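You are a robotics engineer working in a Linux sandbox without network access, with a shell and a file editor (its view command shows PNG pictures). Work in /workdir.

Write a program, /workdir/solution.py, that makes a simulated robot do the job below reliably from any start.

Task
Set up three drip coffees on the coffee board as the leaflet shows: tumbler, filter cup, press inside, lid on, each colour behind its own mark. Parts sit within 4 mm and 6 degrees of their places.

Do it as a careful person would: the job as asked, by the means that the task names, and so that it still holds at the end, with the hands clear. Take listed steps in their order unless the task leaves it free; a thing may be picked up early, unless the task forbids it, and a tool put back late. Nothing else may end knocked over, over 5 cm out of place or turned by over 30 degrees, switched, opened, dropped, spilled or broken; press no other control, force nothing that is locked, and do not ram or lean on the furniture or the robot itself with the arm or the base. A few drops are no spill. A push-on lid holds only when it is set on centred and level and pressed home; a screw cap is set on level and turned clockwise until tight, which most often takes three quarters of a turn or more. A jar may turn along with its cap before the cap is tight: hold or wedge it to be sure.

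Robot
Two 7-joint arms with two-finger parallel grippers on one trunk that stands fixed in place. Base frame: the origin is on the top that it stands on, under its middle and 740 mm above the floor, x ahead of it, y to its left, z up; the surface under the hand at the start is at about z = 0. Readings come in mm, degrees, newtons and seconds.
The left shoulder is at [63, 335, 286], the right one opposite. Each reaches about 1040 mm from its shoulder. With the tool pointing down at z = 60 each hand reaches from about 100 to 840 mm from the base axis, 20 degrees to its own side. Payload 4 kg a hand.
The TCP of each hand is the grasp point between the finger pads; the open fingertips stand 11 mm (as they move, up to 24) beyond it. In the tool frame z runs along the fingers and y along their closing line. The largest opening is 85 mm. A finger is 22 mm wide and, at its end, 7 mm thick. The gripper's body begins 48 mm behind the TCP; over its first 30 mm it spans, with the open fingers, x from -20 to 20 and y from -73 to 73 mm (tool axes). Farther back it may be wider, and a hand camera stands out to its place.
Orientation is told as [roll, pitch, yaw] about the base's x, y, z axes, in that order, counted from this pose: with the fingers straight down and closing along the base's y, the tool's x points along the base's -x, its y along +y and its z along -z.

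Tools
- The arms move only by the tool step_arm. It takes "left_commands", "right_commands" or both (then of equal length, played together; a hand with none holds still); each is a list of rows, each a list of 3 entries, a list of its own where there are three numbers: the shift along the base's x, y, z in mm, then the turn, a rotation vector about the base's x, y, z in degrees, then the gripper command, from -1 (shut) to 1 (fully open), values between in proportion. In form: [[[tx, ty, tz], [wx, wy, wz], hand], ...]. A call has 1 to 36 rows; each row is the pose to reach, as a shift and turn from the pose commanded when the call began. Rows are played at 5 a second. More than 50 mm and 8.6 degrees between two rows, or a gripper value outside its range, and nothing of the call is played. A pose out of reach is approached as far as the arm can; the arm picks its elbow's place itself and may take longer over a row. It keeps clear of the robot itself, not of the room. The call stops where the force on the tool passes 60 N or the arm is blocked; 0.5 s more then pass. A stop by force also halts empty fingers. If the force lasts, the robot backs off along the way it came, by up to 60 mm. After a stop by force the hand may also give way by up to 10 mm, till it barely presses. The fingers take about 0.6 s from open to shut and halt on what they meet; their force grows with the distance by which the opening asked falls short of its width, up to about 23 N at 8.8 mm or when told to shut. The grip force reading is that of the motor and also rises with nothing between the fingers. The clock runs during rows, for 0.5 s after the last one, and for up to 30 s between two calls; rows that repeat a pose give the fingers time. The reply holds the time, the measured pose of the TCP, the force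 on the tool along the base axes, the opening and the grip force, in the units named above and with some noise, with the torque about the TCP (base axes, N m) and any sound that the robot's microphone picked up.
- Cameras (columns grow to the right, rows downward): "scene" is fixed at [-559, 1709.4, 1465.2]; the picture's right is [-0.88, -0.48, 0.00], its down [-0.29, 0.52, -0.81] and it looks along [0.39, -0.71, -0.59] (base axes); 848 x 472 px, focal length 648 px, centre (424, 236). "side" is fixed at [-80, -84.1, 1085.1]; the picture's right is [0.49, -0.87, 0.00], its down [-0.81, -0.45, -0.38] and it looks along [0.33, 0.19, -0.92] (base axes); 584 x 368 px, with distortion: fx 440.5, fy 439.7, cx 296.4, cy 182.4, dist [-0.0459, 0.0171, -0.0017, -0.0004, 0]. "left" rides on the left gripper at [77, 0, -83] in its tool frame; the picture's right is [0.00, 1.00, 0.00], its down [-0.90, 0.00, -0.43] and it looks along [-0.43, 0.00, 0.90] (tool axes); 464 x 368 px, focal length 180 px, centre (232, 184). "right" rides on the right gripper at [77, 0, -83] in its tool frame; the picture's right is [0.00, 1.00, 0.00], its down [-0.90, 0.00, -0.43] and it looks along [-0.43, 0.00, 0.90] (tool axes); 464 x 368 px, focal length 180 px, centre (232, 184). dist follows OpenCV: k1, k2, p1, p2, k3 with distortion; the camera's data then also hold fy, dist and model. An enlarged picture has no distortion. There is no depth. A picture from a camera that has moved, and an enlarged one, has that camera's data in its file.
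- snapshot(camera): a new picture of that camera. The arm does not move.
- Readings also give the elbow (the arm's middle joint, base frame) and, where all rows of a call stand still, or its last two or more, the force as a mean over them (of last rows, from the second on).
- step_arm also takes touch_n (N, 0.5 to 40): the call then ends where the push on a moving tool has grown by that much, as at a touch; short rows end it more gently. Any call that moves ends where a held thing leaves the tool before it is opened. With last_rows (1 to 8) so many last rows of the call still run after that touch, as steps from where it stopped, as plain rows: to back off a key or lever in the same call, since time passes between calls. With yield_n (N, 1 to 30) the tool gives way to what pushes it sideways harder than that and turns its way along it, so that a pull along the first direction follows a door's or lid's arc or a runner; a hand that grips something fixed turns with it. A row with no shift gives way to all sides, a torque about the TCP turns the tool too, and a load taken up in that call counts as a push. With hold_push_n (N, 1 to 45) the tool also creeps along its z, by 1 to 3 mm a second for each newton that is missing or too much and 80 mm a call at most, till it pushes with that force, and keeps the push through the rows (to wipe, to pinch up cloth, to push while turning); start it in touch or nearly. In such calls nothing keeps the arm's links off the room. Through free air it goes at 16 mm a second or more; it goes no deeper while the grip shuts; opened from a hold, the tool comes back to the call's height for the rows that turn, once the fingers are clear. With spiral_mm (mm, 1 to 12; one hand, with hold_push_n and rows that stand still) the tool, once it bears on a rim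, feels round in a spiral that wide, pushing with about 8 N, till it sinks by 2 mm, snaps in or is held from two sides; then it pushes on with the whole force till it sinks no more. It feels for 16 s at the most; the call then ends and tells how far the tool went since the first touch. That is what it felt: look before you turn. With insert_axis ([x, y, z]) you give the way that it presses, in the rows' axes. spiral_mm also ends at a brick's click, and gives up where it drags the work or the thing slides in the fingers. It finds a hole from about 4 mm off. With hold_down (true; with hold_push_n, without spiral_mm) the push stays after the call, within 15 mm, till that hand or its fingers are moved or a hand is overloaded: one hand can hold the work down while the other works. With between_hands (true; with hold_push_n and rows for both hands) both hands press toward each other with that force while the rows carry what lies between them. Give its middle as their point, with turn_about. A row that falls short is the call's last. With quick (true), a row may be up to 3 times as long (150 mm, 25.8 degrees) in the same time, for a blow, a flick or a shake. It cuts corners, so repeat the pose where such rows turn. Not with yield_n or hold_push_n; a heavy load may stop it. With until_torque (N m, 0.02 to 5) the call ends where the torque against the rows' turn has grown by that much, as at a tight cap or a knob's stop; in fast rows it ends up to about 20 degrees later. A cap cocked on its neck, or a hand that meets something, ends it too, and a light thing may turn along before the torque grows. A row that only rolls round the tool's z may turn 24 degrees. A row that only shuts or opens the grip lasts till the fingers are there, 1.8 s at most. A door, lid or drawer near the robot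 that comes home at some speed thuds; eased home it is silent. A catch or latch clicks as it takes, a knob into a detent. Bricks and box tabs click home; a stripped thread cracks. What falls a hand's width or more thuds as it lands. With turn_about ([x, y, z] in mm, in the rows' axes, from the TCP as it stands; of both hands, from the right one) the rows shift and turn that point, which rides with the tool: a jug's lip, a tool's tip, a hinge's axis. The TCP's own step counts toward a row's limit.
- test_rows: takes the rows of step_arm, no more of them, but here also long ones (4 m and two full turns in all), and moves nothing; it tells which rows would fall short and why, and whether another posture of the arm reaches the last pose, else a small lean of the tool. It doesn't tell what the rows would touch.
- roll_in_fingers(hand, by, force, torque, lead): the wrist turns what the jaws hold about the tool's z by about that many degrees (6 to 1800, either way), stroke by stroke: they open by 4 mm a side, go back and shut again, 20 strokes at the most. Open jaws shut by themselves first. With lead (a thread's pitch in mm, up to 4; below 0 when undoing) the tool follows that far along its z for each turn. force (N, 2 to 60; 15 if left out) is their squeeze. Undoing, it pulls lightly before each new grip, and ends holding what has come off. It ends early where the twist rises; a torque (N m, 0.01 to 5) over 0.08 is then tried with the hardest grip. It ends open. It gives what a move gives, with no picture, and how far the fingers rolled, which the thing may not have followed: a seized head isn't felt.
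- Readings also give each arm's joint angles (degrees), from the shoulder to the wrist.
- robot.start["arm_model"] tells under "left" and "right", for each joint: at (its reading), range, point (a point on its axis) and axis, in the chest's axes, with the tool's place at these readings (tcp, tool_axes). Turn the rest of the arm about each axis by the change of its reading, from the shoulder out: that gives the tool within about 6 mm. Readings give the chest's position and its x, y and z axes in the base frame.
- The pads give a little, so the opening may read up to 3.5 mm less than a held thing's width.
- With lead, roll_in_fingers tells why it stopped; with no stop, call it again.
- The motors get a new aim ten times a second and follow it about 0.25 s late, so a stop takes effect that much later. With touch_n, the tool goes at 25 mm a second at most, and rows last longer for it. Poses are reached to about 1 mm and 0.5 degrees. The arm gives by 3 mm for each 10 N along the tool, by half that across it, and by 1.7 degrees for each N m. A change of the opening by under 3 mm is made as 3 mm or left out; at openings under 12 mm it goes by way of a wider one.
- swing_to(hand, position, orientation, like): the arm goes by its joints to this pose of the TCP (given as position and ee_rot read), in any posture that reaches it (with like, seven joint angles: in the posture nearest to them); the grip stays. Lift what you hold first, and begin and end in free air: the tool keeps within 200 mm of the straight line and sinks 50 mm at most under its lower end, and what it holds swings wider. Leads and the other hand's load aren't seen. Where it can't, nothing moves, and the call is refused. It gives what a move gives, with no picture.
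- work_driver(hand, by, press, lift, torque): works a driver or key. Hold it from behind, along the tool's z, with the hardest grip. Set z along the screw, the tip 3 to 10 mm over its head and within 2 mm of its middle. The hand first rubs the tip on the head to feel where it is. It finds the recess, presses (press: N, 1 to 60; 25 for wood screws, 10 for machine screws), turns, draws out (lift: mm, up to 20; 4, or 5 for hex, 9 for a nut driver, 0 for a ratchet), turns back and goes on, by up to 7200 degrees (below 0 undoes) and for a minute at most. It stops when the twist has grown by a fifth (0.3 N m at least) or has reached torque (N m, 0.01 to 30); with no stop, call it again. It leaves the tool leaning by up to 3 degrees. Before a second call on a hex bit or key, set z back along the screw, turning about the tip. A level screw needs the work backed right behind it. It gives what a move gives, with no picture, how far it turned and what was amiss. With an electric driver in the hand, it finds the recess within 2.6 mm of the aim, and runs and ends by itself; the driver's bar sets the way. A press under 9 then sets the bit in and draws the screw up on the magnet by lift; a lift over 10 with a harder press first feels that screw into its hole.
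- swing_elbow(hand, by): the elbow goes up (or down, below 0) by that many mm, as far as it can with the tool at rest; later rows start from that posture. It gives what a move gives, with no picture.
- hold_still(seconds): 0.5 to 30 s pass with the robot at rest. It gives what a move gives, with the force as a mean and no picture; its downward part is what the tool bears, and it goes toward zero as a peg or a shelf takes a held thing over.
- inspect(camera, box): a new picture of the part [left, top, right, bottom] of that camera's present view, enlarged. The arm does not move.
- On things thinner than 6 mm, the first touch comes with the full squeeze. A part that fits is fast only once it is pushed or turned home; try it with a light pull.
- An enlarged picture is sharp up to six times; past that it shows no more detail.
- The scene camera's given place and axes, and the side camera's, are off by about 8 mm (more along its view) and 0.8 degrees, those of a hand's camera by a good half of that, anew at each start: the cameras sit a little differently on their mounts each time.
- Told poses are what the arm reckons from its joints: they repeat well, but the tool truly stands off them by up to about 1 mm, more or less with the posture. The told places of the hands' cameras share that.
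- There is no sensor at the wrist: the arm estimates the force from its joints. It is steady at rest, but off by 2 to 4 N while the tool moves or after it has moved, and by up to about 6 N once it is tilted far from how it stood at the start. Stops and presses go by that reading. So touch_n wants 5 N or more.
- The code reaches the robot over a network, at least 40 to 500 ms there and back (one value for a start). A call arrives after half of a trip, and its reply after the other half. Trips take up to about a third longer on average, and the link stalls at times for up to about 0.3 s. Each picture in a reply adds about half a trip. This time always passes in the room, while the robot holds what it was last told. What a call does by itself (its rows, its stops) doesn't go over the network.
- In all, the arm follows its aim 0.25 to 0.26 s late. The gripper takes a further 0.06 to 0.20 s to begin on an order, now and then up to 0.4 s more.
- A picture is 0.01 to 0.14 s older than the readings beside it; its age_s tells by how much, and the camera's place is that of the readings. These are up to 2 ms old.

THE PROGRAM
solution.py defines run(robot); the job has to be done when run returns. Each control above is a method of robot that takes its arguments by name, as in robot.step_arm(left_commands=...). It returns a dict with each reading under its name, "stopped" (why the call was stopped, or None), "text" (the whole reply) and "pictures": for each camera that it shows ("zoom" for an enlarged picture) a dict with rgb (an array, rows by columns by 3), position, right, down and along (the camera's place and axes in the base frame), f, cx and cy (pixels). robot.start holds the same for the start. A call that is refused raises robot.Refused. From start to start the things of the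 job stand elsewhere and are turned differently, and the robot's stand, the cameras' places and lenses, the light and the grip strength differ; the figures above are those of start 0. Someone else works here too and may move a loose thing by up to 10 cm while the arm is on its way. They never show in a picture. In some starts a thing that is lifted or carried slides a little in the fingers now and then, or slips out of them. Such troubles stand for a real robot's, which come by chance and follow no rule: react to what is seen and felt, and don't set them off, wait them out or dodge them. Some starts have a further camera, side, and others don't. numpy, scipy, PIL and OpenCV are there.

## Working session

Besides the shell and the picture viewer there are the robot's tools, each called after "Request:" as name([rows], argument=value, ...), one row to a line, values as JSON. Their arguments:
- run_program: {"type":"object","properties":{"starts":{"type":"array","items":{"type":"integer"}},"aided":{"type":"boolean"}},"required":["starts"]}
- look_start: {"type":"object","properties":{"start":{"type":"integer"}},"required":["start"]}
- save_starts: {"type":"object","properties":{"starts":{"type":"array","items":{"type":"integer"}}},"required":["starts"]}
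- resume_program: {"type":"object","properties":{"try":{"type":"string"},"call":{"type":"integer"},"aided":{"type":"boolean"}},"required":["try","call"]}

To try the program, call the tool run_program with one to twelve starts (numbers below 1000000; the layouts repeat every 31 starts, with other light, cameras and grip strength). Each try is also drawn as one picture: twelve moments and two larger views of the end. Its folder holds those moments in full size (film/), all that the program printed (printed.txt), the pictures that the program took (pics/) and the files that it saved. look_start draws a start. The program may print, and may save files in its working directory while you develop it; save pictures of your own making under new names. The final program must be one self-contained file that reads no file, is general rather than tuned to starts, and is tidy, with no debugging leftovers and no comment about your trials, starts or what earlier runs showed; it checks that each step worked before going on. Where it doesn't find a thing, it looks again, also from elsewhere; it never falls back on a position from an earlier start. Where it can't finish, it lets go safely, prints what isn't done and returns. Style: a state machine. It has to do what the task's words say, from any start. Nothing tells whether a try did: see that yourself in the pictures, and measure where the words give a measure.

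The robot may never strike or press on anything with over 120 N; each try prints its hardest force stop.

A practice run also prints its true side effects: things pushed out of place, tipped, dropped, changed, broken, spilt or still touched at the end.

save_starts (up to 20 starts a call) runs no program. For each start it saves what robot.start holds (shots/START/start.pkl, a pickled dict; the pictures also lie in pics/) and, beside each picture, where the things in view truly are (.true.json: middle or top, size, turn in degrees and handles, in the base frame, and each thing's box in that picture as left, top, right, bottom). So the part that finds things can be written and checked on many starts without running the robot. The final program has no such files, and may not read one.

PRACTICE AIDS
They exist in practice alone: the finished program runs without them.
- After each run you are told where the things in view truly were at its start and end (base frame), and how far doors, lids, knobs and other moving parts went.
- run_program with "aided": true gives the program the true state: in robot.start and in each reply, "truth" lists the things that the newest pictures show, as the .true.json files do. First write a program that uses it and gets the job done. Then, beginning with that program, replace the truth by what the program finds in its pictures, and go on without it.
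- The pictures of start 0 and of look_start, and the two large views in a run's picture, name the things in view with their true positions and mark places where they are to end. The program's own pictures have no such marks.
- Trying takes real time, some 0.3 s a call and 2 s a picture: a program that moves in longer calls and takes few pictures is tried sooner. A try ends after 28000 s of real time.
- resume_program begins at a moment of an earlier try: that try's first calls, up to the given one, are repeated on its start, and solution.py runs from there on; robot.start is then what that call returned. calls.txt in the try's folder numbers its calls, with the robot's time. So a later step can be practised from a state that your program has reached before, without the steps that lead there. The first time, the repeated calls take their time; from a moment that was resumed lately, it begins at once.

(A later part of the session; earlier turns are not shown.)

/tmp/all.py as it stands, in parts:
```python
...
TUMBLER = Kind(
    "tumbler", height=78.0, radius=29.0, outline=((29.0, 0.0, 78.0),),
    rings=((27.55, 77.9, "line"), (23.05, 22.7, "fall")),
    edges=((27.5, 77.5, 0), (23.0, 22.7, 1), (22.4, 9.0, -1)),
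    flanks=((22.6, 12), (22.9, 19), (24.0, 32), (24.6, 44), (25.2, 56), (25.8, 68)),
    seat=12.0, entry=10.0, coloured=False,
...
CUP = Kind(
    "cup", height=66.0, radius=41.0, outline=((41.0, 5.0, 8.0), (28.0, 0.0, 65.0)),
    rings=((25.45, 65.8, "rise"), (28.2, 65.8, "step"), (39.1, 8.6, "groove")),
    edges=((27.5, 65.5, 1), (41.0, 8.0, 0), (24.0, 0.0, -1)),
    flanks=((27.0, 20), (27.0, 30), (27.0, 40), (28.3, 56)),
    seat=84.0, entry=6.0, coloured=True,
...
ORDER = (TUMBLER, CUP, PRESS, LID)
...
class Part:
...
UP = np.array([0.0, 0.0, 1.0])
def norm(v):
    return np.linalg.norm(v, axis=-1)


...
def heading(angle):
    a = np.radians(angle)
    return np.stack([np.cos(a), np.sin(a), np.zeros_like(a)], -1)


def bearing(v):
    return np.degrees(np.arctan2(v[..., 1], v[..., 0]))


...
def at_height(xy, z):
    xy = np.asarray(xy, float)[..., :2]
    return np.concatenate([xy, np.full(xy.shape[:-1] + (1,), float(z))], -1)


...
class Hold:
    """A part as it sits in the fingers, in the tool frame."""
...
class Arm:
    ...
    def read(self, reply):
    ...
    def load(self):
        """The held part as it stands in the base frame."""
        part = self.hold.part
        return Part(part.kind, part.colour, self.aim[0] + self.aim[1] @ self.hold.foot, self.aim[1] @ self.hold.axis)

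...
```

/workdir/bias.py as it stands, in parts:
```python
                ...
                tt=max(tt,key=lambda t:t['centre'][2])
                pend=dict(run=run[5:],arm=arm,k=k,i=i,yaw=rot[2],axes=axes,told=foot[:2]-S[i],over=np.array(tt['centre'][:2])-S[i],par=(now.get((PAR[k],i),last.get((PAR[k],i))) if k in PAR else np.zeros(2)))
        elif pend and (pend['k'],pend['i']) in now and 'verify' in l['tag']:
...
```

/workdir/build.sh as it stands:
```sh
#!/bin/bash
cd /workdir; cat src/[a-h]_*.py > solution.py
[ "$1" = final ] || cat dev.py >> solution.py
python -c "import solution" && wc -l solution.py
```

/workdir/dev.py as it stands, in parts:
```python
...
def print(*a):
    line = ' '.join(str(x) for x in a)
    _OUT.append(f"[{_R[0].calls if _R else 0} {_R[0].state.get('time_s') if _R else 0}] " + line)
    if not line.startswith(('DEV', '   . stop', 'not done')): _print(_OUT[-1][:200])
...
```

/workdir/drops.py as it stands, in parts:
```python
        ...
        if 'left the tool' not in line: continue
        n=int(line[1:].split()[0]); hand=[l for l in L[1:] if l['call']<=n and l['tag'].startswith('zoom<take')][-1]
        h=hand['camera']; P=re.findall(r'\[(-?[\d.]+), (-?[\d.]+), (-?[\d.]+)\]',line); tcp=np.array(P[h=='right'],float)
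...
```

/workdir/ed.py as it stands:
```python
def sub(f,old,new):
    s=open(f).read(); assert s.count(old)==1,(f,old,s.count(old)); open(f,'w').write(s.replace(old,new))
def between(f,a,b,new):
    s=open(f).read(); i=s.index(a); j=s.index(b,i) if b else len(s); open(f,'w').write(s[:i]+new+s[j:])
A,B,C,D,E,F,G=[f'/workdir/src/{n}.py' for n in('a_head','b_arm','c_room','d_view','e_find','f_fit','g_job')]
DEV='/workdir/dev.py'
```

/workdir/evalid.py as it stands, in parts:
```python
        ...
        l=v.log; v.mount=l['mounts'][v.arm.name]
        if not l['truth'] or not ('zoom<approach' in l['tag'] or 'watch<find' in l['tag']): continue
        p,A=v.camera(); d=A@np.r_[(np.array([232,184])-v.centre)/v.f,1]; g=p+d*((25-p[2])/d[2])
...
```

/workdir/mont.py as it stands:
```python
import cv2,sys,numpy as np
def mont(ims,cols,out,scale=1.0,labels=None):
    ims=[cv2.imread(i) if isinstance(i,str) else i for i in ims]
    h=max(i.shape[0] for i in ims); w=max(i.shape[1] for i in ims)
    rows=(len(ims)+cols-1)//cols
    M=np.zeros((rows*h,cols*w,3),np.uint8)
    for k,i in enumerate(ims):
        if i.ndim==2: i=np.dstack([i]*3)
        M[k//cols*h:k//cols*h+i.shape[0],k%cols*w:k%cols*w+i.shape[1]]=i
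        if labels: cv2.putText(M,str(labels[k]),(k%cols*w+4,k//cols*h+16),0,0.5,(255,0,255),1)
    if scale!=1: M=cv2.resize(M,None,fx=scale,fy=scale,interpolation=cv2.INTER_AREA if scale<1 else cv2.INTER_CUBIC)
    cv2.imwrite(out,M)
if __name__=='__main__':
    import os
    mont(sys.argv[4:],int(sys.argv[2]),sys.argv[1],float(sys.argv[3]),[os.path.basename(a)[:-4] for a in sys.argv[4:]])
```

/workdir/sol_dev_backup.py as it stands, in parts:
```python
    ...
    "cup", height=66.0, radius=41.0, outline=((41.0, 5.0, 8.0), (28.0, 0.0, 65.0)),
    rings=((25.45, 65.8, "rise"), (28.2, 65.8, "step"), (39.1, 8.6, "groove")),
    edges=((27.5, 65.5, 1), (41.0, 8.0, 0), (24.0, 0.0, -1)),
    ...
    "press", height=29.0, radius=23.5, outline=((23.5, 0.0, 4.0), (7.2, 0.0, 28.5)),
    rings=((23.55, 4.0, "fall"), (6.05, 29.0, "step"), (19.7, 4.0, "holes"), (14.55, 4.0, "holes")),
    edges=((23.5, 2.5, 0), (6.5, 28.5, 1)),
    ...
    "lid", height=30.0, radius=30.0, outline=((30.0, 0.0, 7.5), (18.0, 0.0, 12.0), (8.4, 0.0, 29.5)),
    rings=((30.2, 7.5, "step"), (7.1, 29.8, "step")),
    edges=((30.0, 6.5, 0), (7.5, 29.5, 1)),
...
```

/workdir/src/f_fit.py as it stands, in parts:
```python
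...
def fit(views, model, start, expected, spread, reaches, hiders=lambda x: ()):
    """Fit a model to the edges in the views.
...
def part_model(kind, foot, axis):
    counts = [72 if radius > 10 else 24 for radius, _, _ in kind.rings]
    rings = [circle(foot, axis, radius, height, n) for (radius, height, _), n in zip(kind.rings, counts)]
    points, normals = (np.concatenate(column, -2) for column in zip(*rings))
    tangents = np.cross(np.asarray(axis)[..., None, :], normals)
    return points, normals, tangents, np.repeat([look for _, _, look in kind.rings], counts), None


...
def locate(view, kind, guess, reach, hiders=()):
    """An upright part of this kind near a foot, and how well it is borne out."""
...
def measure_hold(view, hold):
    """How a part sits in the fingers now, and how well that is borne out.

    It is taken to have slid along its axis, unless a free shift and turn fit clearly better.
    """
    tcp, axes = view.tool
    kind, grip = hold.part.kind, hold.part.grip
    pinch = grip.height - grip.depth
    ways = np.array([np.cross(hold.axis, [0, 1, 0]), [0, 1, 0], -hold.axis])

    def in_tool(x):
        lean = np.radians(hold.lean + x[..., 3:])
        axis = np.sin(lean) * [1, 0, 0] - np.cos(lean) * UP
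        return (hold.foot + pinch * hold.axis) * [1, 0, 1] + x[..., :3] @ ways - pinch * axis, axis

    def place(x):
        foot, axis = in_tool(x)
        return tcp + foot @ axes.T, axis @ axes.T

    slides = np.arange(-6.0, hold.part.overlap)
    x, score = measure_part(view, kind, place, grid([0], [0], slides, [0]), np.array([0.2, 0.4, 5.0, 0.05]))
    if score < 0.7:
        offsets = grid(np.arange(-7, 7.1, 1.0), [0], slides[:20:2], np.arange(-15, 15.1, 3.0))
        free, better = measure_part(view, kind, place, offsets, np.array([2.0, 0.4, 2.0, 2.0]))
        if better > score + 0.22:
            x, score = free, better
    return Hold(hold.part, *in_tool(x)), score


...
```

View /workdir/runs/019_start108/film.png

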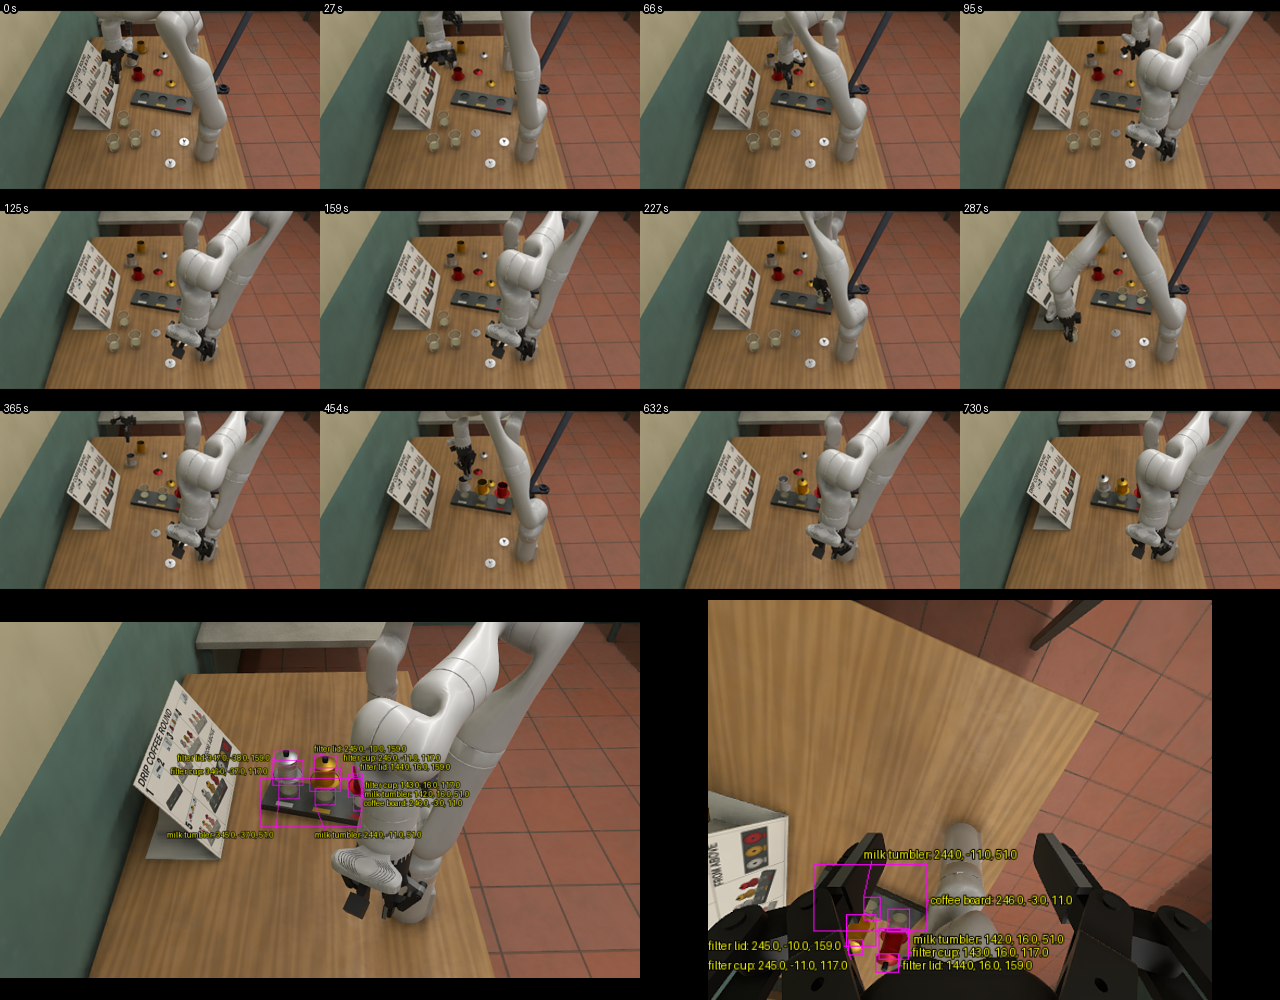

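```bash
cd /workdir && grep -E "calibrate|under|down|seat|board|hold" runs/019_start109/dev.txt | cut -c1-150; python - <<'EOF'
import pickle
L=pickle.load(open('/workdir/runs/019_start109/log.pkl','rb'))
print([t for t in L[0]['truth']][:3])
EOF
ls runs/019_start109; ls shots | head -3
```

```text
[39 67.4] DEV calibrate left [0.41, -6.31, -4.52, -0.15, 0.15, -0.23] [244.   18.6 190.5] [0.98, 0.98, 1.0, 0.98] ['silver', 'gold', 'red']
[61 108.9] DEV calibrate right [1.92, -7.01, -9.82, -0.14, -0.3, 0.53] [244.1  19.  189.3] [0.98, 0.92, 0.99, 0.97] ['silver', 'gold', 'red']
[126 222.6] DEV hold tumbler [-0.1  1.1 -0.1] 0.0 0.51
[126 222.6] DEV board [-0.1  0.6  1.2] 0.91
[128 225.8] DEV hold tumbler [-0.7 -0.5  0.1] 0.1 0.79
[130 231.0] DEV down tumbler [ 1.2 -0.5 -0.3] [-0.2 -0.4 -0.7] [-1.4 -1.1  0.5]
[133 235.1] DEV seat tumbler [ 0.4 -0.3 -0. ] 0.3 0.97
[146 262.6] DEV hold tumbler [-0.2  0.9  0.3] 0.1 0.6
[146 262.6] DEV board [-0.2 -0.8 -0. ] 1.0
[148 265.9] DEV hold tumbler [-0.2 -0.  -0.2] 0.2 0.91
[150 271.2] DEV down tumbler [-0.4  0.   0.2] [ 0.3 -0.3 -0.7] [-0.4 -0.8  2.3]
[153 275.3] DEV seat tumbler [ 1.4 -0.2  0. ] 0.3 0.97
[166 302.9] DEV hold tumbler [-0.3  0.9 -0.1] 0.1 0.63
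[166 302.9] DEV board [-0.3 -0.3 -0.1] 1.0
[168 306.3] DEV hold tumbler [-0.3 -0.2  0.2] 0.1 0.84
[170 311.6] DEV down tumbler [0.6 0.3 0.2] [ 0.2 -0.5 -0.6] [-1.  -1.8  1.8]
[173 315.7] DEV seat tumbler [ 0.7 -0.6 -0. ] 0.4 0.94
[190 352.1] DEV hold red cup [ 0.  -1.4  0. ] 0.2 0.96
[190 352.1] DEV under tumbler [-0.7  0.9  0. ] [-0.3  0.5  0. ] 0.85
[192 355.1] DEV hold red cup [-0.2  0.  -0. ] 0.1 0.99
[194 360.2] DEV down red cup [ 0.1 -0.4 -0.1] [-0.3  0.2  0.4] [-0.1 -0.1  0.7]
[197 364.2] DEV seat red cup [ 0.8 -0.5 -0.3] 0.3 0.98
[208 386.8] DEV hold silver cup [ 0.2 -1.2 -0.3] 0.3 0.97
[208 386.8] DEV under tumbler [0.4 0.2 0. ] [ 1.1 -0.4  0. ] 0.94
[210 389.8] DEV hold silver cup [-0.1 -0.  -0.1] 0.2 0.99
[212 395.0] DEV down silver cup [-0.   0.2  0.1] [0.4 0.2 0.6] [ 0.1 -0.4  1. ]
[215 399.0] DEV seat silver cup [ 0.1 -1.1 -0.7] 0.1 1.0
[226 421.3] DEV hold gold cup [-0.1 -1.3  0. ] 0.0 0.99
[226 421.3] DEV under tumbler [-0.1  0.6  0. ] [1.3 0.4 0. ] 0.9
[228 424.3] DEV hold gold cup [ 0.1  0.  -0.2] -0.0 1.0
[230 429.3] DEV down gold cup [0.  0.8 0.6] [0.7 0.4 0.7] [ 0.4 -0.4  1.2]
[233 433.8] DEV seat gold cup [ 0.3 -0.9 -0.4] 0.2 0.99
[247 461.6] DEV hold press [-0.3  0.8  0.2] 0.0 0.92
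[247 461.6] DEV under red cup [0.3 0.9 0. ] [0.7 1.  0. ] 0.85
[249 464.4] DEV hold press [-0.1 -0.   0.1] 0.0 0.87
[251 470.8] DEV down press [ 0.  -0.6  0.4] [ 0.1  0.7 -1.2] [-0.2 -0.4  2.4]
[254 474.8] DEV seat press [ 1.9  0.1 -0.9] 0.3 0.95
[269 506.4] DEV hold press [ 0.2 -1.2 -0.1] 0.0 0.99
[269 506.4] DEV under silver cup [ 1.4 -0.1  0. ] [ 2.6 -1.5  0. ] 0.96
[271 509.3] DEV hold press [-0.2 -0.1  0.2] 0.0 0.72
[273 515.8] DEV down press [ 0.1  0.1 -0.1] [-0.2  0.5 -0.6] [ 0.3 -0.7  1.1]
[276 519.8] DEV seat press [-0.1 -1.6  1.2] 0.4 0.77
[290 546.5] DEV hold press [-0.5  0.9  0.2] 0.0 0.96
[290 546.5] DEV under gold cup [0.8 0.1 0. ] [ 2.2 -0.5  0. ] 0.91
[292 549.3] DEV hold press [-0.1 -0.   0.2] 0.0 0.84
[294 555.7] DEV down press [ 0.4  0.2 -0.8] [ 0.4  0.8 -0.7] [-1.8 -0.2  2.4]
[297 560.5] DEV seat press [ 1.2  0.9 -0.8] 0.3 0.95
[312 590.2] DEV hold gold lid [ 0.1 -1.4  0.1] -0.0 0.87
[312 590.2] DEV under gold cup [0.9 0.5 0. ] [ 3.1 -0.1  0. ] 0.93
[314 593.0] DEV hold gold lid [0.4 0.  1. ] 0.0 0.69
[316 598.6] DEV down gold lid [ 0.3  0.3 -0.6] [ 0.1  0.1 -0.7] [ 0.6 -0.7  1.4]
[319 602.7] DEV seat gold lid [-0.3 -1.6 -0.4] 0.3 0.98
[331 624.2] DEV hold silver lid [ 0.1 -1.1  0.6] 0.0 0.85
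[331 624.2] DEV under silver cup [-1.1 -0.7  0. ] [ 1.5 -2.2  0. ] 0.9
[333 626.9] DEV hold silver lid [-0.2 -0.   0.1] -0.0 0.98
[335 632.1] DEV down silver lid [ 0.3  0.2 -0.4] [ 0.  -0.1  0.3] [1.5 0.3 0.2]
[342 642.1] DEV seat silver lid [-0.   0.1  4.9] 0.2 0.89
[345 646.5] DEV seat silver lid [ 2.1  0.3 -0.2] 0.4 0.97
[356 665.5] DEV hold red lid [-0.3 -1.5  0.5] -0.0 0.79
[356 665.5] DEV under red cup [0.8 0.4 0. ] [1.5 1.4 0. ] 0.67
[358 668.4] DEV hold red lid [0.2 0.1 1.6] 0.0 0.66
[360 673.8] DEV down red lid [-0.1  0.1 -1. ] [ 0.2 -0.4 -1.4] [0.7 0.  2.1]
[363 677.8] DEV seat red lid [ 0.6 -1.2 -0.4] 0.5 0.98
[369 684.0] DEV seat silver lid [ 1.3 -1.1  3.3] 1.3 0.89
[373 689.7] DEV seat silver lid [ 2.   0.5 -0.2] 0.4 0.97
[376 692.7] DEV seat gold lid [ 0.9 -1.6  3.7] 1.2 0.84
[379 695.4] DEV seat gold lid [ 1.  -1.6 -0.4] 0.4 0.95
[382 698.4] DEV seat red lid [ 1.7 -0.9  4.9] 0.5 0.84
[385 701.0] DEV seat red lid [ 2.9 -0.1 -0.4] 0.3 0.98
[{'name': 'coffee board', 'centre': [243.0, 19.0, 11.0], 'size': [340.0, 110.0, 22.0], 'yaw': -170.0, 'tilt': 0, 'foot_top_z': [0.0, 22.0]}, {'name': 'milk tumbler', 'centre': [384.0, 181.0, 39.0], 'size': [58.0, 58.0, 78.0], 'yaw': -52.0, 'tilt': 0, 'foot_top_z': [0.0, 78.0]}, {'name': 'filter cup', 'centre': [442.0, -304.0, 33.0], 'size': [81.0, 81.0, 66.0], 'yaw': -105.0, 'tilt': 0, 'foot_top_z': [0.0, 66.0]}]
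calls.txt
dev.txt
film
film.png
log.pkl
pics
printed.txt
solution.py
0
1
10
```

```bash
cd /workdir && for r in runs/01[0-9]_*; do f=$r/dev.txt; [ -f $f ] || f=$r/printed.txt; python - "$f" <<'EOF'
import re,sys,numpy as np
t=open(sys.argv[1]).read()
c=re.findall(r'DEV calibrate (\w+) (\[.*?\]) \[([-\d. ]+)\]',t)
if len(c)>=2:
    d=np.array(c[-1][2].split(),float)-np.array(c[0][2].split(),float)
    print(sys.argv[1][5:17],np.round(d,1),c[0][1],c[-1][1])
EOF
done 2>&1 | head -50; grep -c "too high" runs/01[0-9]*/dev.txt | grep -v ":0"
```

```text
010_start1/d [ 0.6 -1.1 -0.2] [-5.91, -1.52, -2.28, 0.51, 0.13, 0.21] [-1.35, -2.19, -0.1, 0.23, -0.2, 0.27]
010_start13/ [1.6 0.8 1.2] [2.72, 4.55, -2.33, -0.13, 0.05, 0.15] [-3.83, 3.33, -4.24, -0.2, -0.07, -0.18]
010_start2/d [-0.7 -1.6 -0.4] [0.73, -0.22, -1.46, 0.29, 0.23, -0.07] [-1.32, -1.86, 1.63, 0.61, -0.53, 0.24]
010_start20/ [-1.9  1.   0.1] [-1.18, 0.52, -3.59, 0.51, 0.2, 0.22] [1.94, -0.75, 5.18, -0.07, -0.08, 0.55]
010_start22/ [0. 0. 0.] [-1.31, -6.45, 6.23, 0.49, 0.13, -0.65] [0.0, 0.0, 0.0, 0.0, 0.0, 0.0]
010_start26/ [-2.   0.2  0.2] [0.36, -1.92, -4.21, -0.33, 0.19, -0.25] [-0.28, 2.06, 3.94, -0.13, 0.42, -0.28]
010_start4/d [-0.5  0.2  0.4] [-0.68, 4.09, 6.87, 0.59, -0.03, 0.62] [3.18, -0.4, 0.45, 0.17, -0.17, 0.3]
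010_start9/d [-0.2 -0.7 -0.4] [0.31, 2.28, 1.16, 0.17, -0.24, 0.14] [1.61, -1.85, -4.05, 0.88, -0.47, 0.35]
011_start10/ [-0.7  1.  -0.4] [4.19, 3.86, 8.3, -0.06, 0.85, 0.01] [4.73, 3.03, 9.24, -0.16, 0.02, -0.34]
011_start11/ [ 1.3 -0.5  0.1] [-0.14, 3.2, -9.63, -0.55, -0.19, -0.43] [-0.65, -1.09, 6.32, -0.26, 0.56, -0.56]
011_start12/ [-0.1  1.3  0.4] [2.25, -8.68, 2.91, 0.12, -0.23, 0.2] [-2.6, 6.29, 0.22, 0.42, -0.43, -0.16]
011_start14/ [ 0.4 -1.7 -0.5] [-1.79, 1.81, 9.62, 0.09, -0.25, -0.35] [2.01, -5.19, -10.79, -0.08, -0.45, 0.14]
011_start15/ [0.9 0.  0.4] [1.1, 1.78, -2.75, -0.1, -0.03, 0.04] [1.45, 4.1, 5.78, -0.04, 0.38, -0.68]
011_start16/ [ 0.3 -0.7 -0.5] [-3.09, -1.64, 11.59, 0.82, 0.33, -0.15] [-8.86, 0.52, -13.18, -0.13, 0.24, 0.11]
011_start22/ [ 0.   1.4 -0.3] [-1.12, -6.61, 6.09, 0.49, -0.1, -0.24] [-2.6, 4.16, -3.17, -0.23, -0.9, 0.49]
011_start3/d [ 0.7 -1.2 -0.8] [-1.26, -1.98, -0.99, 0.11, -0.25, -0.12] [-1.99, 6.05, -1.37, 0.24, -0.36, 0.71]
011_start5/d [-1.1  0.3  1.4] [4.99, -0.54, 9.21, 0.21, -0.55, 1.23] [-0.5, 2.03, 2.89, 0.23, 0.06, -0.22]
011_start6/d [0.5 0.9 0.1] [3.04, -0.23, 2.59, 0.22, -0.36, 0.16] [2.33, -2.59, -4.69, 0.06, -0.25, -0.16]
011_start7/d [-0.8  1.4 -0.5] [1.57, 0.61, 1.63, -0.09, 0.14, 0.27] [2.35, -1.58, -7.24, 0.2, -0.58, 0.27]
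011_start8/d [ 0.5 -0.4  0.6] [3.32, -0.95, 4.81, 0.61, 0.53, 0.62] [0.9, 2.08, -4.19, -0.43, 0.44, 0.22]
012_start17/ [1.2 0.4 0.4] [4.32, -0.45, -1.5, 0.13, -0.12, 0.11] [0.75, 5.79, -1.0, -0.17, 0.18, -0.71]
012_start18/ [-0.5 -0.5  0.3] [-0.15, 3.14, 0.09, 0.01, -0.53, -0.05] [6.5, 2.99, 11.13, -0.13, -0.29, -0.35]
012_start19/ [ 0.2 -0.9  0.7] [1.14, -2.42, -8.42, -0.36, -0.58, 0.37] [1.97, 1.07, 0.31, -0.06, -0.32, -0.3]
012_start21/ [ 0.3  1.4 -0.1] [-4.31, 2.96, -14.31, 0.08, 0.19, -0.13] [-4.91, -4.98, -3.18, 0.41, 0.09, -0.77]
012_start23/ [ 0.8  1.  -0.2] [3.78, -0.67, 2.25, -0.09, 0.25, -0.34] [-1.75, 1.24, -6.3, -0.15, -0.59, -0.01]
012_start24/ [-0.4 -0.3  0.1] [-3.53, 1.65, 0.32, -0.15, 0.52, -0.1] [0.26, 2.09, 2.17, 0.18, -0.52, 0.03]
013_start25/ [-1.   0.1 -0.2] [0.6, -3.94, 3.74, 0.13, 0.0, 0.45] [3.66, -1.23, -2.34, -0.04, -0.43, 0.34]
013_start27/ [-1.7 -0.1 -0.1] [-4.29, -0.96, -1.58, -0.23, 0.35, -0.29] [4.42, 0.11, -5.36, -0.48, -0.04, -0.61]
013_start28/ [-1.   0.   0.5] [3.91, 3.66, -1.1, -0.18, -0.18, -0.04] [-0.35, 2.65, -1.92, 0.2, -0.06, -0.81]
016_start25/ [-1.   0.   0.4] [0.74, -3.85, 3.61, 0.14, -0.11, 0.64] [3.3, -1.11, -2.2, -0.01, -0.2, 0.01]
016_start28/ [-1.2  0.   0.8] [3.76, 3.36, -1.32, -0.27, -0.16, 0.01] [-0.6, 2.79, -1.9, 0.22, 0.09, -1.09]
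016_start29/ [-1.1 -0.4  0.1] [3.11, -1.77, 1.89, 0.13, -0.46, 0.34] [-2.95, 3.67, 10.88, 0.15, -0.45, -0.02]
016_start30/ [-0.2  3.1 -0.4] [0.86, 2.92, -3.58, -0.46, -0.17, -0.24] [0.37, 0.44, 6.99, -0.31, -0.62, 0.21]
018_start101 [1.5 0.9 0.2] [-2.32, 4.34, 8.26, 0.73, -0.4, 0.09] [0.12, -1.86, 6.32, -0.35, -0.08, 0.17]
018_start102 [ 0.6 -1.5 -0.4] [-6.59, 2.81, -1.09, 0.08, 0.22, -0.77] [-0.43, 1.86, 5.86, 0.23, 0.11, 0.48]
018_start103 [ 0.8 -1.2 -1. ] [4.78, 5.85, 1.46, 0.03, 0.28, -0.99] [1.65, 1.57, 4.51, -0.42, 0.05, 0.65]
018_start104 [-0.9  0.3  0. ] [-1.14, -0.37, -3.9, 0.11, 0.65, -0.31] [-0.26, -6.21, -3.61, -0.42, -0.11, 0.02]
018_start105 [ 0.2  1.2 -0.4] [0.56, 5.16, 0.1, 0.6, 0.41, -0.08] [-0.3, 5.55, 4.9, -0.13, 0.26, 0.42]
019_start106 [-0.4 -0.7  0. ] [1.71, -7.25, -4.03, -0.02, -0.04, 0.24] [3.24, 1.94, -2.98, 0.17, -0.39, 0.44]
019_start107 [0.6 1.2 0.2] [-1.69, -4.03, -3.26, -0.06, 0.37, -0.11] [0.95, 1.13, -11.47, 0.17, -0.09, -0.15]
019_start108 [-0.3 -1.7 -0.5] [8.52, -3.56, -2.28, 0.11, 0.35, -0.38] [-0.58, 3.38, 6.79, -0.22, -0.2, 0.53]
019_start109 [ 0.1  0.4 -1.2] [0.41, -6.31, -4.52, -0.15, 0.15, -0.23] [1.92, -7.01, -9.82, -0.14, -0.3, 0.53]
runs/010_start20/dev.txt:1
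runs/011_start8/dev.txt:1
runs/018_start105/dev.txt:49
```

```bash
cd /workdir && sed -i "s/pend=dict(run=run\[5:\],/pend=dict(hold=l['holds'][arm],run=run[5:],/" bias.py && python bias.py runs/01[0-9]_* >/dev/null; python - <<'EOF'
import pickle,numpy as np,collections
np.set_printoptions(precision=2,suppress=True,linewidth=170)
rows=[q for q in pickle.load(open('/tmp/bias.pkl','rb')) if '105' not in q['run']]
def tool(q,v):
    y=q['axes'][:2,1]; return np.array([-(v[0]*y[1]-v[1]*y[0]),v@y])
for ks in (('tumbler',),('cup',),('press',),('lid',),('tumbler','cup','press','lid')):
    r=[q for q in rows if q['k'] in ks]
    hy=np.array([q['hold'][1][1] for q in r])
    for nm,f in (('end-par',lambda q:q['end']-q['par']),('over-par',lambda q:q['over']-q['par'])):
        e=np.array([tool(q,f(q)) for q in r]); c=np.polyfit(hy,e[:,1],1)
        print(ks,len(r),nm,'hy sd',hy.std().round(2),'mean',e.mean(0),'sd',e.std(0),'slope',c,'res',(e[:,1]-np.polyval(c,hy)).std().round(2))
g=collections.defaultdict(list)
for q in rows: g[q['run'],q['arm']].append((q['hold'][1][1],*tool(q,q['end']-q['par'])))
for k,v in g.items(): print(k,len(v),np.mean(v,0),np.std(v,0))
EOF
```

```text
('tumbler',) 44 end-par hy sd 0.37 mean [-0.07 -0.11] sd [0.64 0.77] slope [-0.92  0.02] res 0.68
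('tumbler',) 44 over-par hy sd 0.37 mean [-0.29 -0.23] sd [0.66 0.76] slope [-0.51 -0.16] res 0.73
('cup',) 38 end-par hy sd 0.64 mean [ 0.68 -0.09] sd [0.51 0.69] slope [-0.69 -0.15] res 0.53
('cup',) 38 over-par hy sd 0.64 mean [ 0.64 -0.11] sd [0.7  0.69] slope [-0.7  -0.18] res 0.53
('press',) 33 end-par hy sd 0.52 mean [ 0.16 -0.14] sd [0.91 1.01] slope [-1.21 -0.03] res 0.8
('press',) 33 over-par hy sd 0.52 mean [ 0.14 -0.03] sd [0.63 0.63] slope [-0.33  0.  ] res 0.6
('lid',) 35 end-par hy sd 0.61 mean [0.22 0.11] sd [0.68 0.67] slope [-0.61  0.06] res 0.55
('lid',) 35 over-par hy sd 0.61 mean [0.05 0.14] sd [0.7  0.58] slope [-0.47  0.1 ] res 0.51
('tumbler', 'cup', 'press', 'lid') 150 end-par hy sd 0.55 mean [ 0.24 -0.06] sd [0.75 0.8 ] slope [-0.8  -0.05] res 0.66
('tumbler', 'cup', 'press', 'lid') 150 over-par hy sd 0.55 mean [ 0.12 -0.07] sd [0.76 0.69] slope [-0.54 -0.06] res 0.62
('012_start17', 'right') 1 [0.74 0.   0.  ] [0. 0. 0.]
('012_start18', 'right') 1 [0.39 0.   0.  ] [0. 0. 0.]
('012_start24', 'right') 1 [-0.07  0.5   0.87] [0. 0. 0.]
('013_start25', 'left') 3 [ 0.03  0.11 -0.11] [0.04 0.5  0.55]
('013_start25', 'right') 1 [-0.09  0.    0.  ] [0. 0. 0.]
('013_start27', 'left') 5 [ 0.66  0.58 -0.4 ] [0.08 0.78 0.26]
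('013_start27', 'right') 7 [ 0.19  0.25 -0.  ] [0.04 0.39 0.27]
('013_start28', 'left') 2 [0.04 0.32 0.38] [0.06 0.72 0.29]
('016_start25', 'left') 3 [-0.09 -0.21 -0.32] [0.02 0.13 0.71]
('016_start25', 'right') 2 [ 0.23  0.71 -0.71] [0.02 0.   0.  ]
('016_start28', 'left') 5 [-0.19  0.04 -0.03] [0.08 0.62 1.03]
('016_start28', 'right') 7 [ 0.57  0.63 -0.45] [0.08 0.63 0.84]
('016_start29', 'left') 3 [-0.31 -0.08  0.67] [0.04 0.51 0.7 ]
('016_start29', 'right') 2 [-0.02  0.43  0.25] [0.03 0.43 0.25]
('016_start30', 'left') 6 [0.36 0.8  0.02] [0.07 0.3  0.62]
('016_start30', 'right') 6 [0.1  0.45 0.07] [0.11 0.73 0.51]
('018_start101', 'left') 5 [-0.41  0.27  0.23] [0.08 0.65 0.62]
('018_start101', 'right') 7 [-0.13  0.74 -0.12] [0.08 0.81 0.59]
('018_start102', 'left') 9 [ 0.05 -0.37 -0.5 ] [0.16 0.7  0.55]
('018_start102', 'right') 3 [ 0.12  1.2  -0.17] [0.04 0.24 0.38]
('018_start103', 'left') 6 [ 0.54 -0.23 -0.48] [0.1  0.46 0.31]
('018_start103', 'right') 5 [-0.94  0.38  0.17] [0.1  0.32 0.56]
('018_start104', 'left') 7 [-0.09  0.1  -0.18] [0.06 0.74 0.93]
('018_start104', 'right') 5 [ 0.61  0.47 -0.34] [0.07 0.4  0.32]
('019_start106', 'left') 5 [ 0.31  0.26 -0.31] [0.04 0.18 0.77]
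('019_start106', 'right') 7 [ 0.06 -0.05 -0.44] [0.06 0.42 0.69]
('019_start107', 'left') 4 [0.04 0.22 0.25] [0.04 0.88 0.35]
('019_start107', 'right') 8 [ 0.42  0.79 -0.03] [0.08 0.57 0.66]
('019_start108', 'left') 5 [ 0.16 -0.12 -0.2 ] [0.08 0.48 0.64]
('019_start108', 'right') 7 [-1.22 -0.09  1.26] [0.11 1.1  0.45]
('019_start109', 'left') 5 [ 0.92 -0.01 -1.5 ] [0.12 1.19 0.43]
('019_start109', 'right') 7 [-1.29 -0.16  1.08] [0.13 0.86 0.46]
```

```bash
cd /workdir && cat > radii.py <<'EOF'
from lib import *
out={}
for run in sys.argv[1:]:
    arms,V,L=load(run)
    for v in V:
        l=v.log
        if not l['tag'].startswith('zoom<check_hold<align') or not l['holds']: continue
        k,foot,axis=l['holds'][v.arm.name]
        if k=='tumbler': continue
        v.mount=l['mounts'][v.arm.name]; tcp,axes=v.tool
        kind=next(q for q in ORDER if q.name==k); load_=Part(kind,None,tcp+axes@foot,axes@axis)
        U=TUMBLER if k=='cup' else CUP
        c=[t for t in l['truth'] if U.name in t['name'] and abs(t['centre'][2]-U.seat-U.height/2)<2 and norm(np.array(t['centre'][:2])-tcp[:2])<75]
        if not c: continue
        t=min(c,key=lambda t:norm(np.array(t['centre'][:2])-v.told[0][:2])); g=at_height(t['centre'],U.seat)
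        f,s=locate(v,U,g,8.,[load_])
        n=len(U.rings)
        def model(x):
            P,N,T,Lk,_=part_model(U,f.foot+at_height(x,0.),UP)
            return P+N*np.repeat(x[2:],72)[:,None],N,T,Lk,None
        x,h=fit([v],model,np.zeros(2+n),np.zeros(2+n),np.full(2+n,2.),(1.0,0.8),lambda x:[load_]+([f] if U is CUP else []))
        ax=-heading(bearing(axes[:,1])-90)
        out.setdefault(k,[]).append([(f.foot-g)@ax,x[:2]@ax[:2],*x[2:],*np.isfinite(h[0]).reshape(n,72).mean(1),*np.nanmean(h[0].reshape(n,72),1)])
for k,o in out.items(): print(k,len(o),np.round(np.nanmean(o,0),2).tolist(),np.round(np.nanstd(o,0),2).tolist())
EOF
python radii.py $(ls -d runs/01[1-9]_* | cut -d/ -f2 | grep -v -E "014_|015_|017_|105") 2>&1 | grep -v Warn | tail
```

```text
cup 49 [0.04, -0.02, 0.06, 0.25, 1.0, 1.0, 0.99, 0.95] [0.99, 0.06, 0.05, 0.15, 0.0, 0.0, 0.04, 0.13]
press 42 [-0.38, 0.03, -0.31, -0.05, -0.15, 1.0, 1.0, 0.49, 1.0, 0.86, 0.96] [1.03, 0.15, 0.07, 0.09, 0.08, 0.0, 0.0, 0.1, 0.0, 0.09, 0.05]
lid 42 [-0.19, 0.02, -0.11, -0.06, -0.15, 1.0, 1.0, 0.41, 0.88, 0.89, 0.95] [0.96, 0.1, 0.07, 0.12, 0.16, 0.0, 0.0, 0.12, 0.12, 0.09, 0.09]
```

```bash
cd /workdir && cat > hover.py <<'EOF'
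from lib import *
out={}
for run in sys.argv[1:]:
    arms,V,L=load(run)
    for v in V:
        l=v.log
        st='hover' if l['tag'].startswith('zoom<approach') else 'grasp' if l['tag'].startswith('zoom<take') else 'hand' if l['tag'].startswith('zoom<check_hold<set_down') else None
        if not st: continue
        v.mount=l['mounts'][v.arm.name]; tcp,axes=v.tool
        c=[(t,k) for t in l['truth'] for k in ORDER if k.name in t['name'] and t['tilt']<2 and norm(np.array(t['centre'][:2])-tcp[:2])<25]
        if not c: continue
        t,U=max(c,key=lambda q:q[0]['centre'][2])
        ax=-heading(bearing(axes[:,1])-90)
        if st=='hand':
            k,foot,axis=l['holds'][v.arm.name]; U=next(q for q in ORDER if q.name==k); t=max([q[0] for q in c if q[1] is U],key=lambda t:t['centre'][2],default=None)
            if t is None: continue
            h,s=measure_hold(v,Hold(Part(U,None,foot),foot,axis)); m=tcp+axes@(h.foot+h.axis*U.height/2)
            out.setdefault((U.name,st),[]).append([(m-t['centre'])@ax,(m-t['centre'])[2]]); continue
        g=at_height(t['centre'],0.)
        f,s=locate(v,U,g,8.,[])
        n=len(U.rings); cnt=[72 if r>10 else 24 for r,_,_ in U.rings]
        def model(x):
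            P,N,T,Lk,_=part_model(U,f.foot,UP)
            return P+N*np.repeat(x[n:],cnt)[:,None]+np.repeat(x[:n],cnt)[:,None]*ax,N,T,Lk,None
        x,h=fit([v],model,np.zeros(2*n),np.zeros(2*n),np.full(2*n,2.),(1.0,0.8),lambda x:([f] if U is not TUMBLER else []))
        if s>.5: out.setdefault((U.name,st),[]).append([(f.foot-g)@ax,*x])
for k,o in sorted(out.items()): print(k,len(o),np.round(np.nanmean(o,0),2).tolist(),np.round(np.nanstd(o,0),2).tolist())
EOF
python hover.py $(ls -d runs/01[0-9]_* | cut -d/ -f2 | grep -v -E "014_|015_|017_|105") 2>&1 | grep -v Warn | tail -14
```

```text
('cup', 'grasp') 121 [-0.55, 0.03, -0.06, 0.32, -0.14, 0.06, -0.17] [0.84, 0.16, 0.15, 0.14, 0.11, 0.15, 0.09]
('cup', 'hand') 49 [-0.46, 0.01] [0.95, 0.4]
('cup', 'hover') 122 [-0.31, 0.14, 0.09, 0.13, -0.3, 0.02, -0.2] [0.79, 0.1, 0.06, 0.12, 0.06, 0.07, 0.06]
('lid', 'grasp') 102 [-0.52, -0.09, 0.07, 0.09, -0.09] [0.89, 0.1, 0.19, 0.1, 0.05]
('lid', 'hand') 40 [-0.4, -0.15] [1.03, 0.51]
('lid', 'hover') 103 [-0.28, -0.02, 0.1, 0.0, -0.12] [0.88, 0.04, 0.09, 0.07, 0.03]
('press', 'grasp') 119 [-0.38, 0.06, 0.0, -0.09, -0.1, 0.03, 0.06, -0.1, 0.03] [0.8, 0.05, 0.13, 0.06, 0.05, 0.09, 0.06, 0.06, 0.04]
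('press', 'hand') 46 [-0.4, -0.02] [0.83, 0.43]
('press', 'hover') 119 [-0.22, 0.04, 0.06, -0.12, -0.12, 0.05, -0.01, -0.13, -0.0] [0.79, 0.05, 0.08, 0.04, 0.04, 0.07, 0.05, 0.04, 0.03]
('tumbler', 'grasp') 134 [0.22, -0.12, 0.0, 0.05, 0.0] [0.64, 0.33, 0.08, 0.15, 0.08]
('tumbler', 'hand') 59 [0.22, -0.19] [0.69, 0.36]
('tumbler', 'hover') 137 [0.07, -0.02, 0.04, 0.12, 0.05] [0.64, 0.12, 0.05, 0.06, 0.05]
```

```bash
cd /workdir && python - <<'EOF'
from ed import *
sub(A,'rings=((25.45, 65.8, "rise"), (28.2, 65.8, "step"), (39.1, 8.6, "groove")),','rings=((25.25, 66.0, "rise"), (28.2, 66.0, "step"), (38.9, 8.8, "groove")),')
sub(A,'rings=((23.55, 4.0, "fall"), (6.05, 29.0, "step"), (19.7, 4.0, "holes"), (14.55, 4.0, "holes")),','rings=((23.5, 4.2, "fall"), (6.1, 29.2, "step"), (19.6, 4.2, "holes"), (14.55, 4.2, "holes")),')
sub(A,'rings=((30.2, 7.5, "step"), (7.1, 29.8, "step")),','rings=((30.2, 7.7, "step"), (7.0, 30.0, "step")),')
EOF
R=$(ls -d runs/01[0-9]_* | cut -d/ -f2 | grep -v -E "014_|015_|017_|105"); (python hover.py $R 2>&1 | grep -v Warn | tail -14) & (python radii.py $R 2>&1 | grep -v Warn | tail -3); wait; grep -n "66.1\|4.1\|30.1" src/*.py
```

```text
cup 49 [0.04, -0.02, 0.06, 0.25, 1.0, 1.0, 0.99, 0.95] [0.99, 0.06, 0.05, 0.15, 0.0, 0.0, 0.04, 0.13]
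press 42 [-0.3, 0.0, -0.14, -0.09, -0.0, 1.0, 1.0, 0.5, 1.0, 0.86, 0.95] [1.0, 0.06, 0.06, 0.09, 0.09, 0.0, 0.0, 0.1, 0.0, 0.1, 0.07]
lid 42 [-0.11, 0.03, 0.05, -0.1, -0.02, 1.0, 1.0, 0.41, 0.88, 0.89, 0.95] [0.95, 0.09, 0.07, 0.12, 0.14, 0.0, 0.01, 0.12, 0.12, 0.09, 0.1]
('cup', 'grasp') 121 [-0.28, 0.01, -0.08, 0.18, -0.02, -0.03, -0.04] [0.84, 0.13, 0.12, 0.13, 0.11, 0.15, 0.08]
('cup', 'hand') 49 [-0.13, 0.12] [0.96, 0.37]
('cup', 'hover') 122 [-0.12, 0.06, 0.02, 0.04, -0.14, -0.02, -0.06] [0.78, 0.06, 0.06, 0.08, 0.06, 0.08, 0.05]
('lid', 'grasp') 102 [-0.32, -0.08, 0.15, 0.03, -0.02] [0.91, 0.1, 0.19, 0.1, 0.05]
('lid', 'hand') 40 [-0.36, -0.33] [1.04, 0.52]
('lid', 'hover') 103 [-0.13, -0.03, 0.1, -0.04, -0.03] [0.89, 0.04, 0.09, 0.07, 0.03]
('press', 'grasp') 119 [-0.21, 0.05, 0.03, -0.1, -0.11, 0.04, 0.0, -0.04, -0.0] [0.8, 0.05, 0.14, 0.06, 0.06, 0.09, 0.06, 0.06, 0.04]
('press', 'hand') 46 [-0.22, -0.06] [0.95, 0.49]
('press', 'hover') 119 [-0.12, 0.05, 0.09, -0.1, -0.11, 0.07, -0.07, -0.06, -0.02] [0.79, 0.05, 0.08, 0.05, 0.05, 0.08, 0.05, 0.04, 0.03]
('tumbler', 'grasp') 134 [0.22, -0.12, 0.0, 0.05, 0.0] [0.64, 0.33, 0.08, 0.15, 0.08]
('tumbler', 'hand') 59 [0.22, -0.19] [0.69, 0.36]
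('tumbler', 'hover') 137 [0.07, -0.02, 0.04, 0.12, 0.05] [0.64, 0.12, 0.05, 0.06, 0.05]
src/a_head.py:91:MARK_HALF = np.array([24.1, 8.1])
src/f_fit.py:182:        return np.mean(patch(view, part, (8, 15, 21), 66.1)[:, 2] < -0.25)
src/f_fit.py:184:        return np.mean(patch(view, part, (12, 17, 22), 4.1)[:, 0] < -0.1)
src/f_fit.py:185:    knob, disc = patch(view, part, (1, 3, 5), 30.1), patch(view, part, (19, 23, 27), 10.0)
```

```bash
cd /workdir && python - <<'EOF'
from ed import *
sub(F,'''    It is taken to have slid along its axis, unless a free shift and turn fit clearly better.
    """''','''    It is taken to have slid along its axis, unless a free shift and turn fit clearly better.
    The fingers centre it, so a shift seen along their closing line is mostly the camera's error.
    """''')
sub(F,'''    return Hold(hold.part, *in_tool(x)), score''','''    return Hold(hold.part, *in_tool(x * [1, 0.3, 1, 1])), score''')
EOF
./build.sh; grep -n "DEV test" -B2 -A2 runs/019_start108/dev.txt | cut -c1-300; sed -n 250,258p runs/019_start108/calls.txt | cut -c1-200
```

```text
1959 solution.py
250 464.5 s step_arm
251 467.1 s step_arm
252 467.4 s inspect
253 468.8 s test_rows
254 470.9 s step_arm
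255 475.6 s step_arm
256 477.4 s swing_elbow
257 478.8 s test_rows
258 480.6 s step_arm
```

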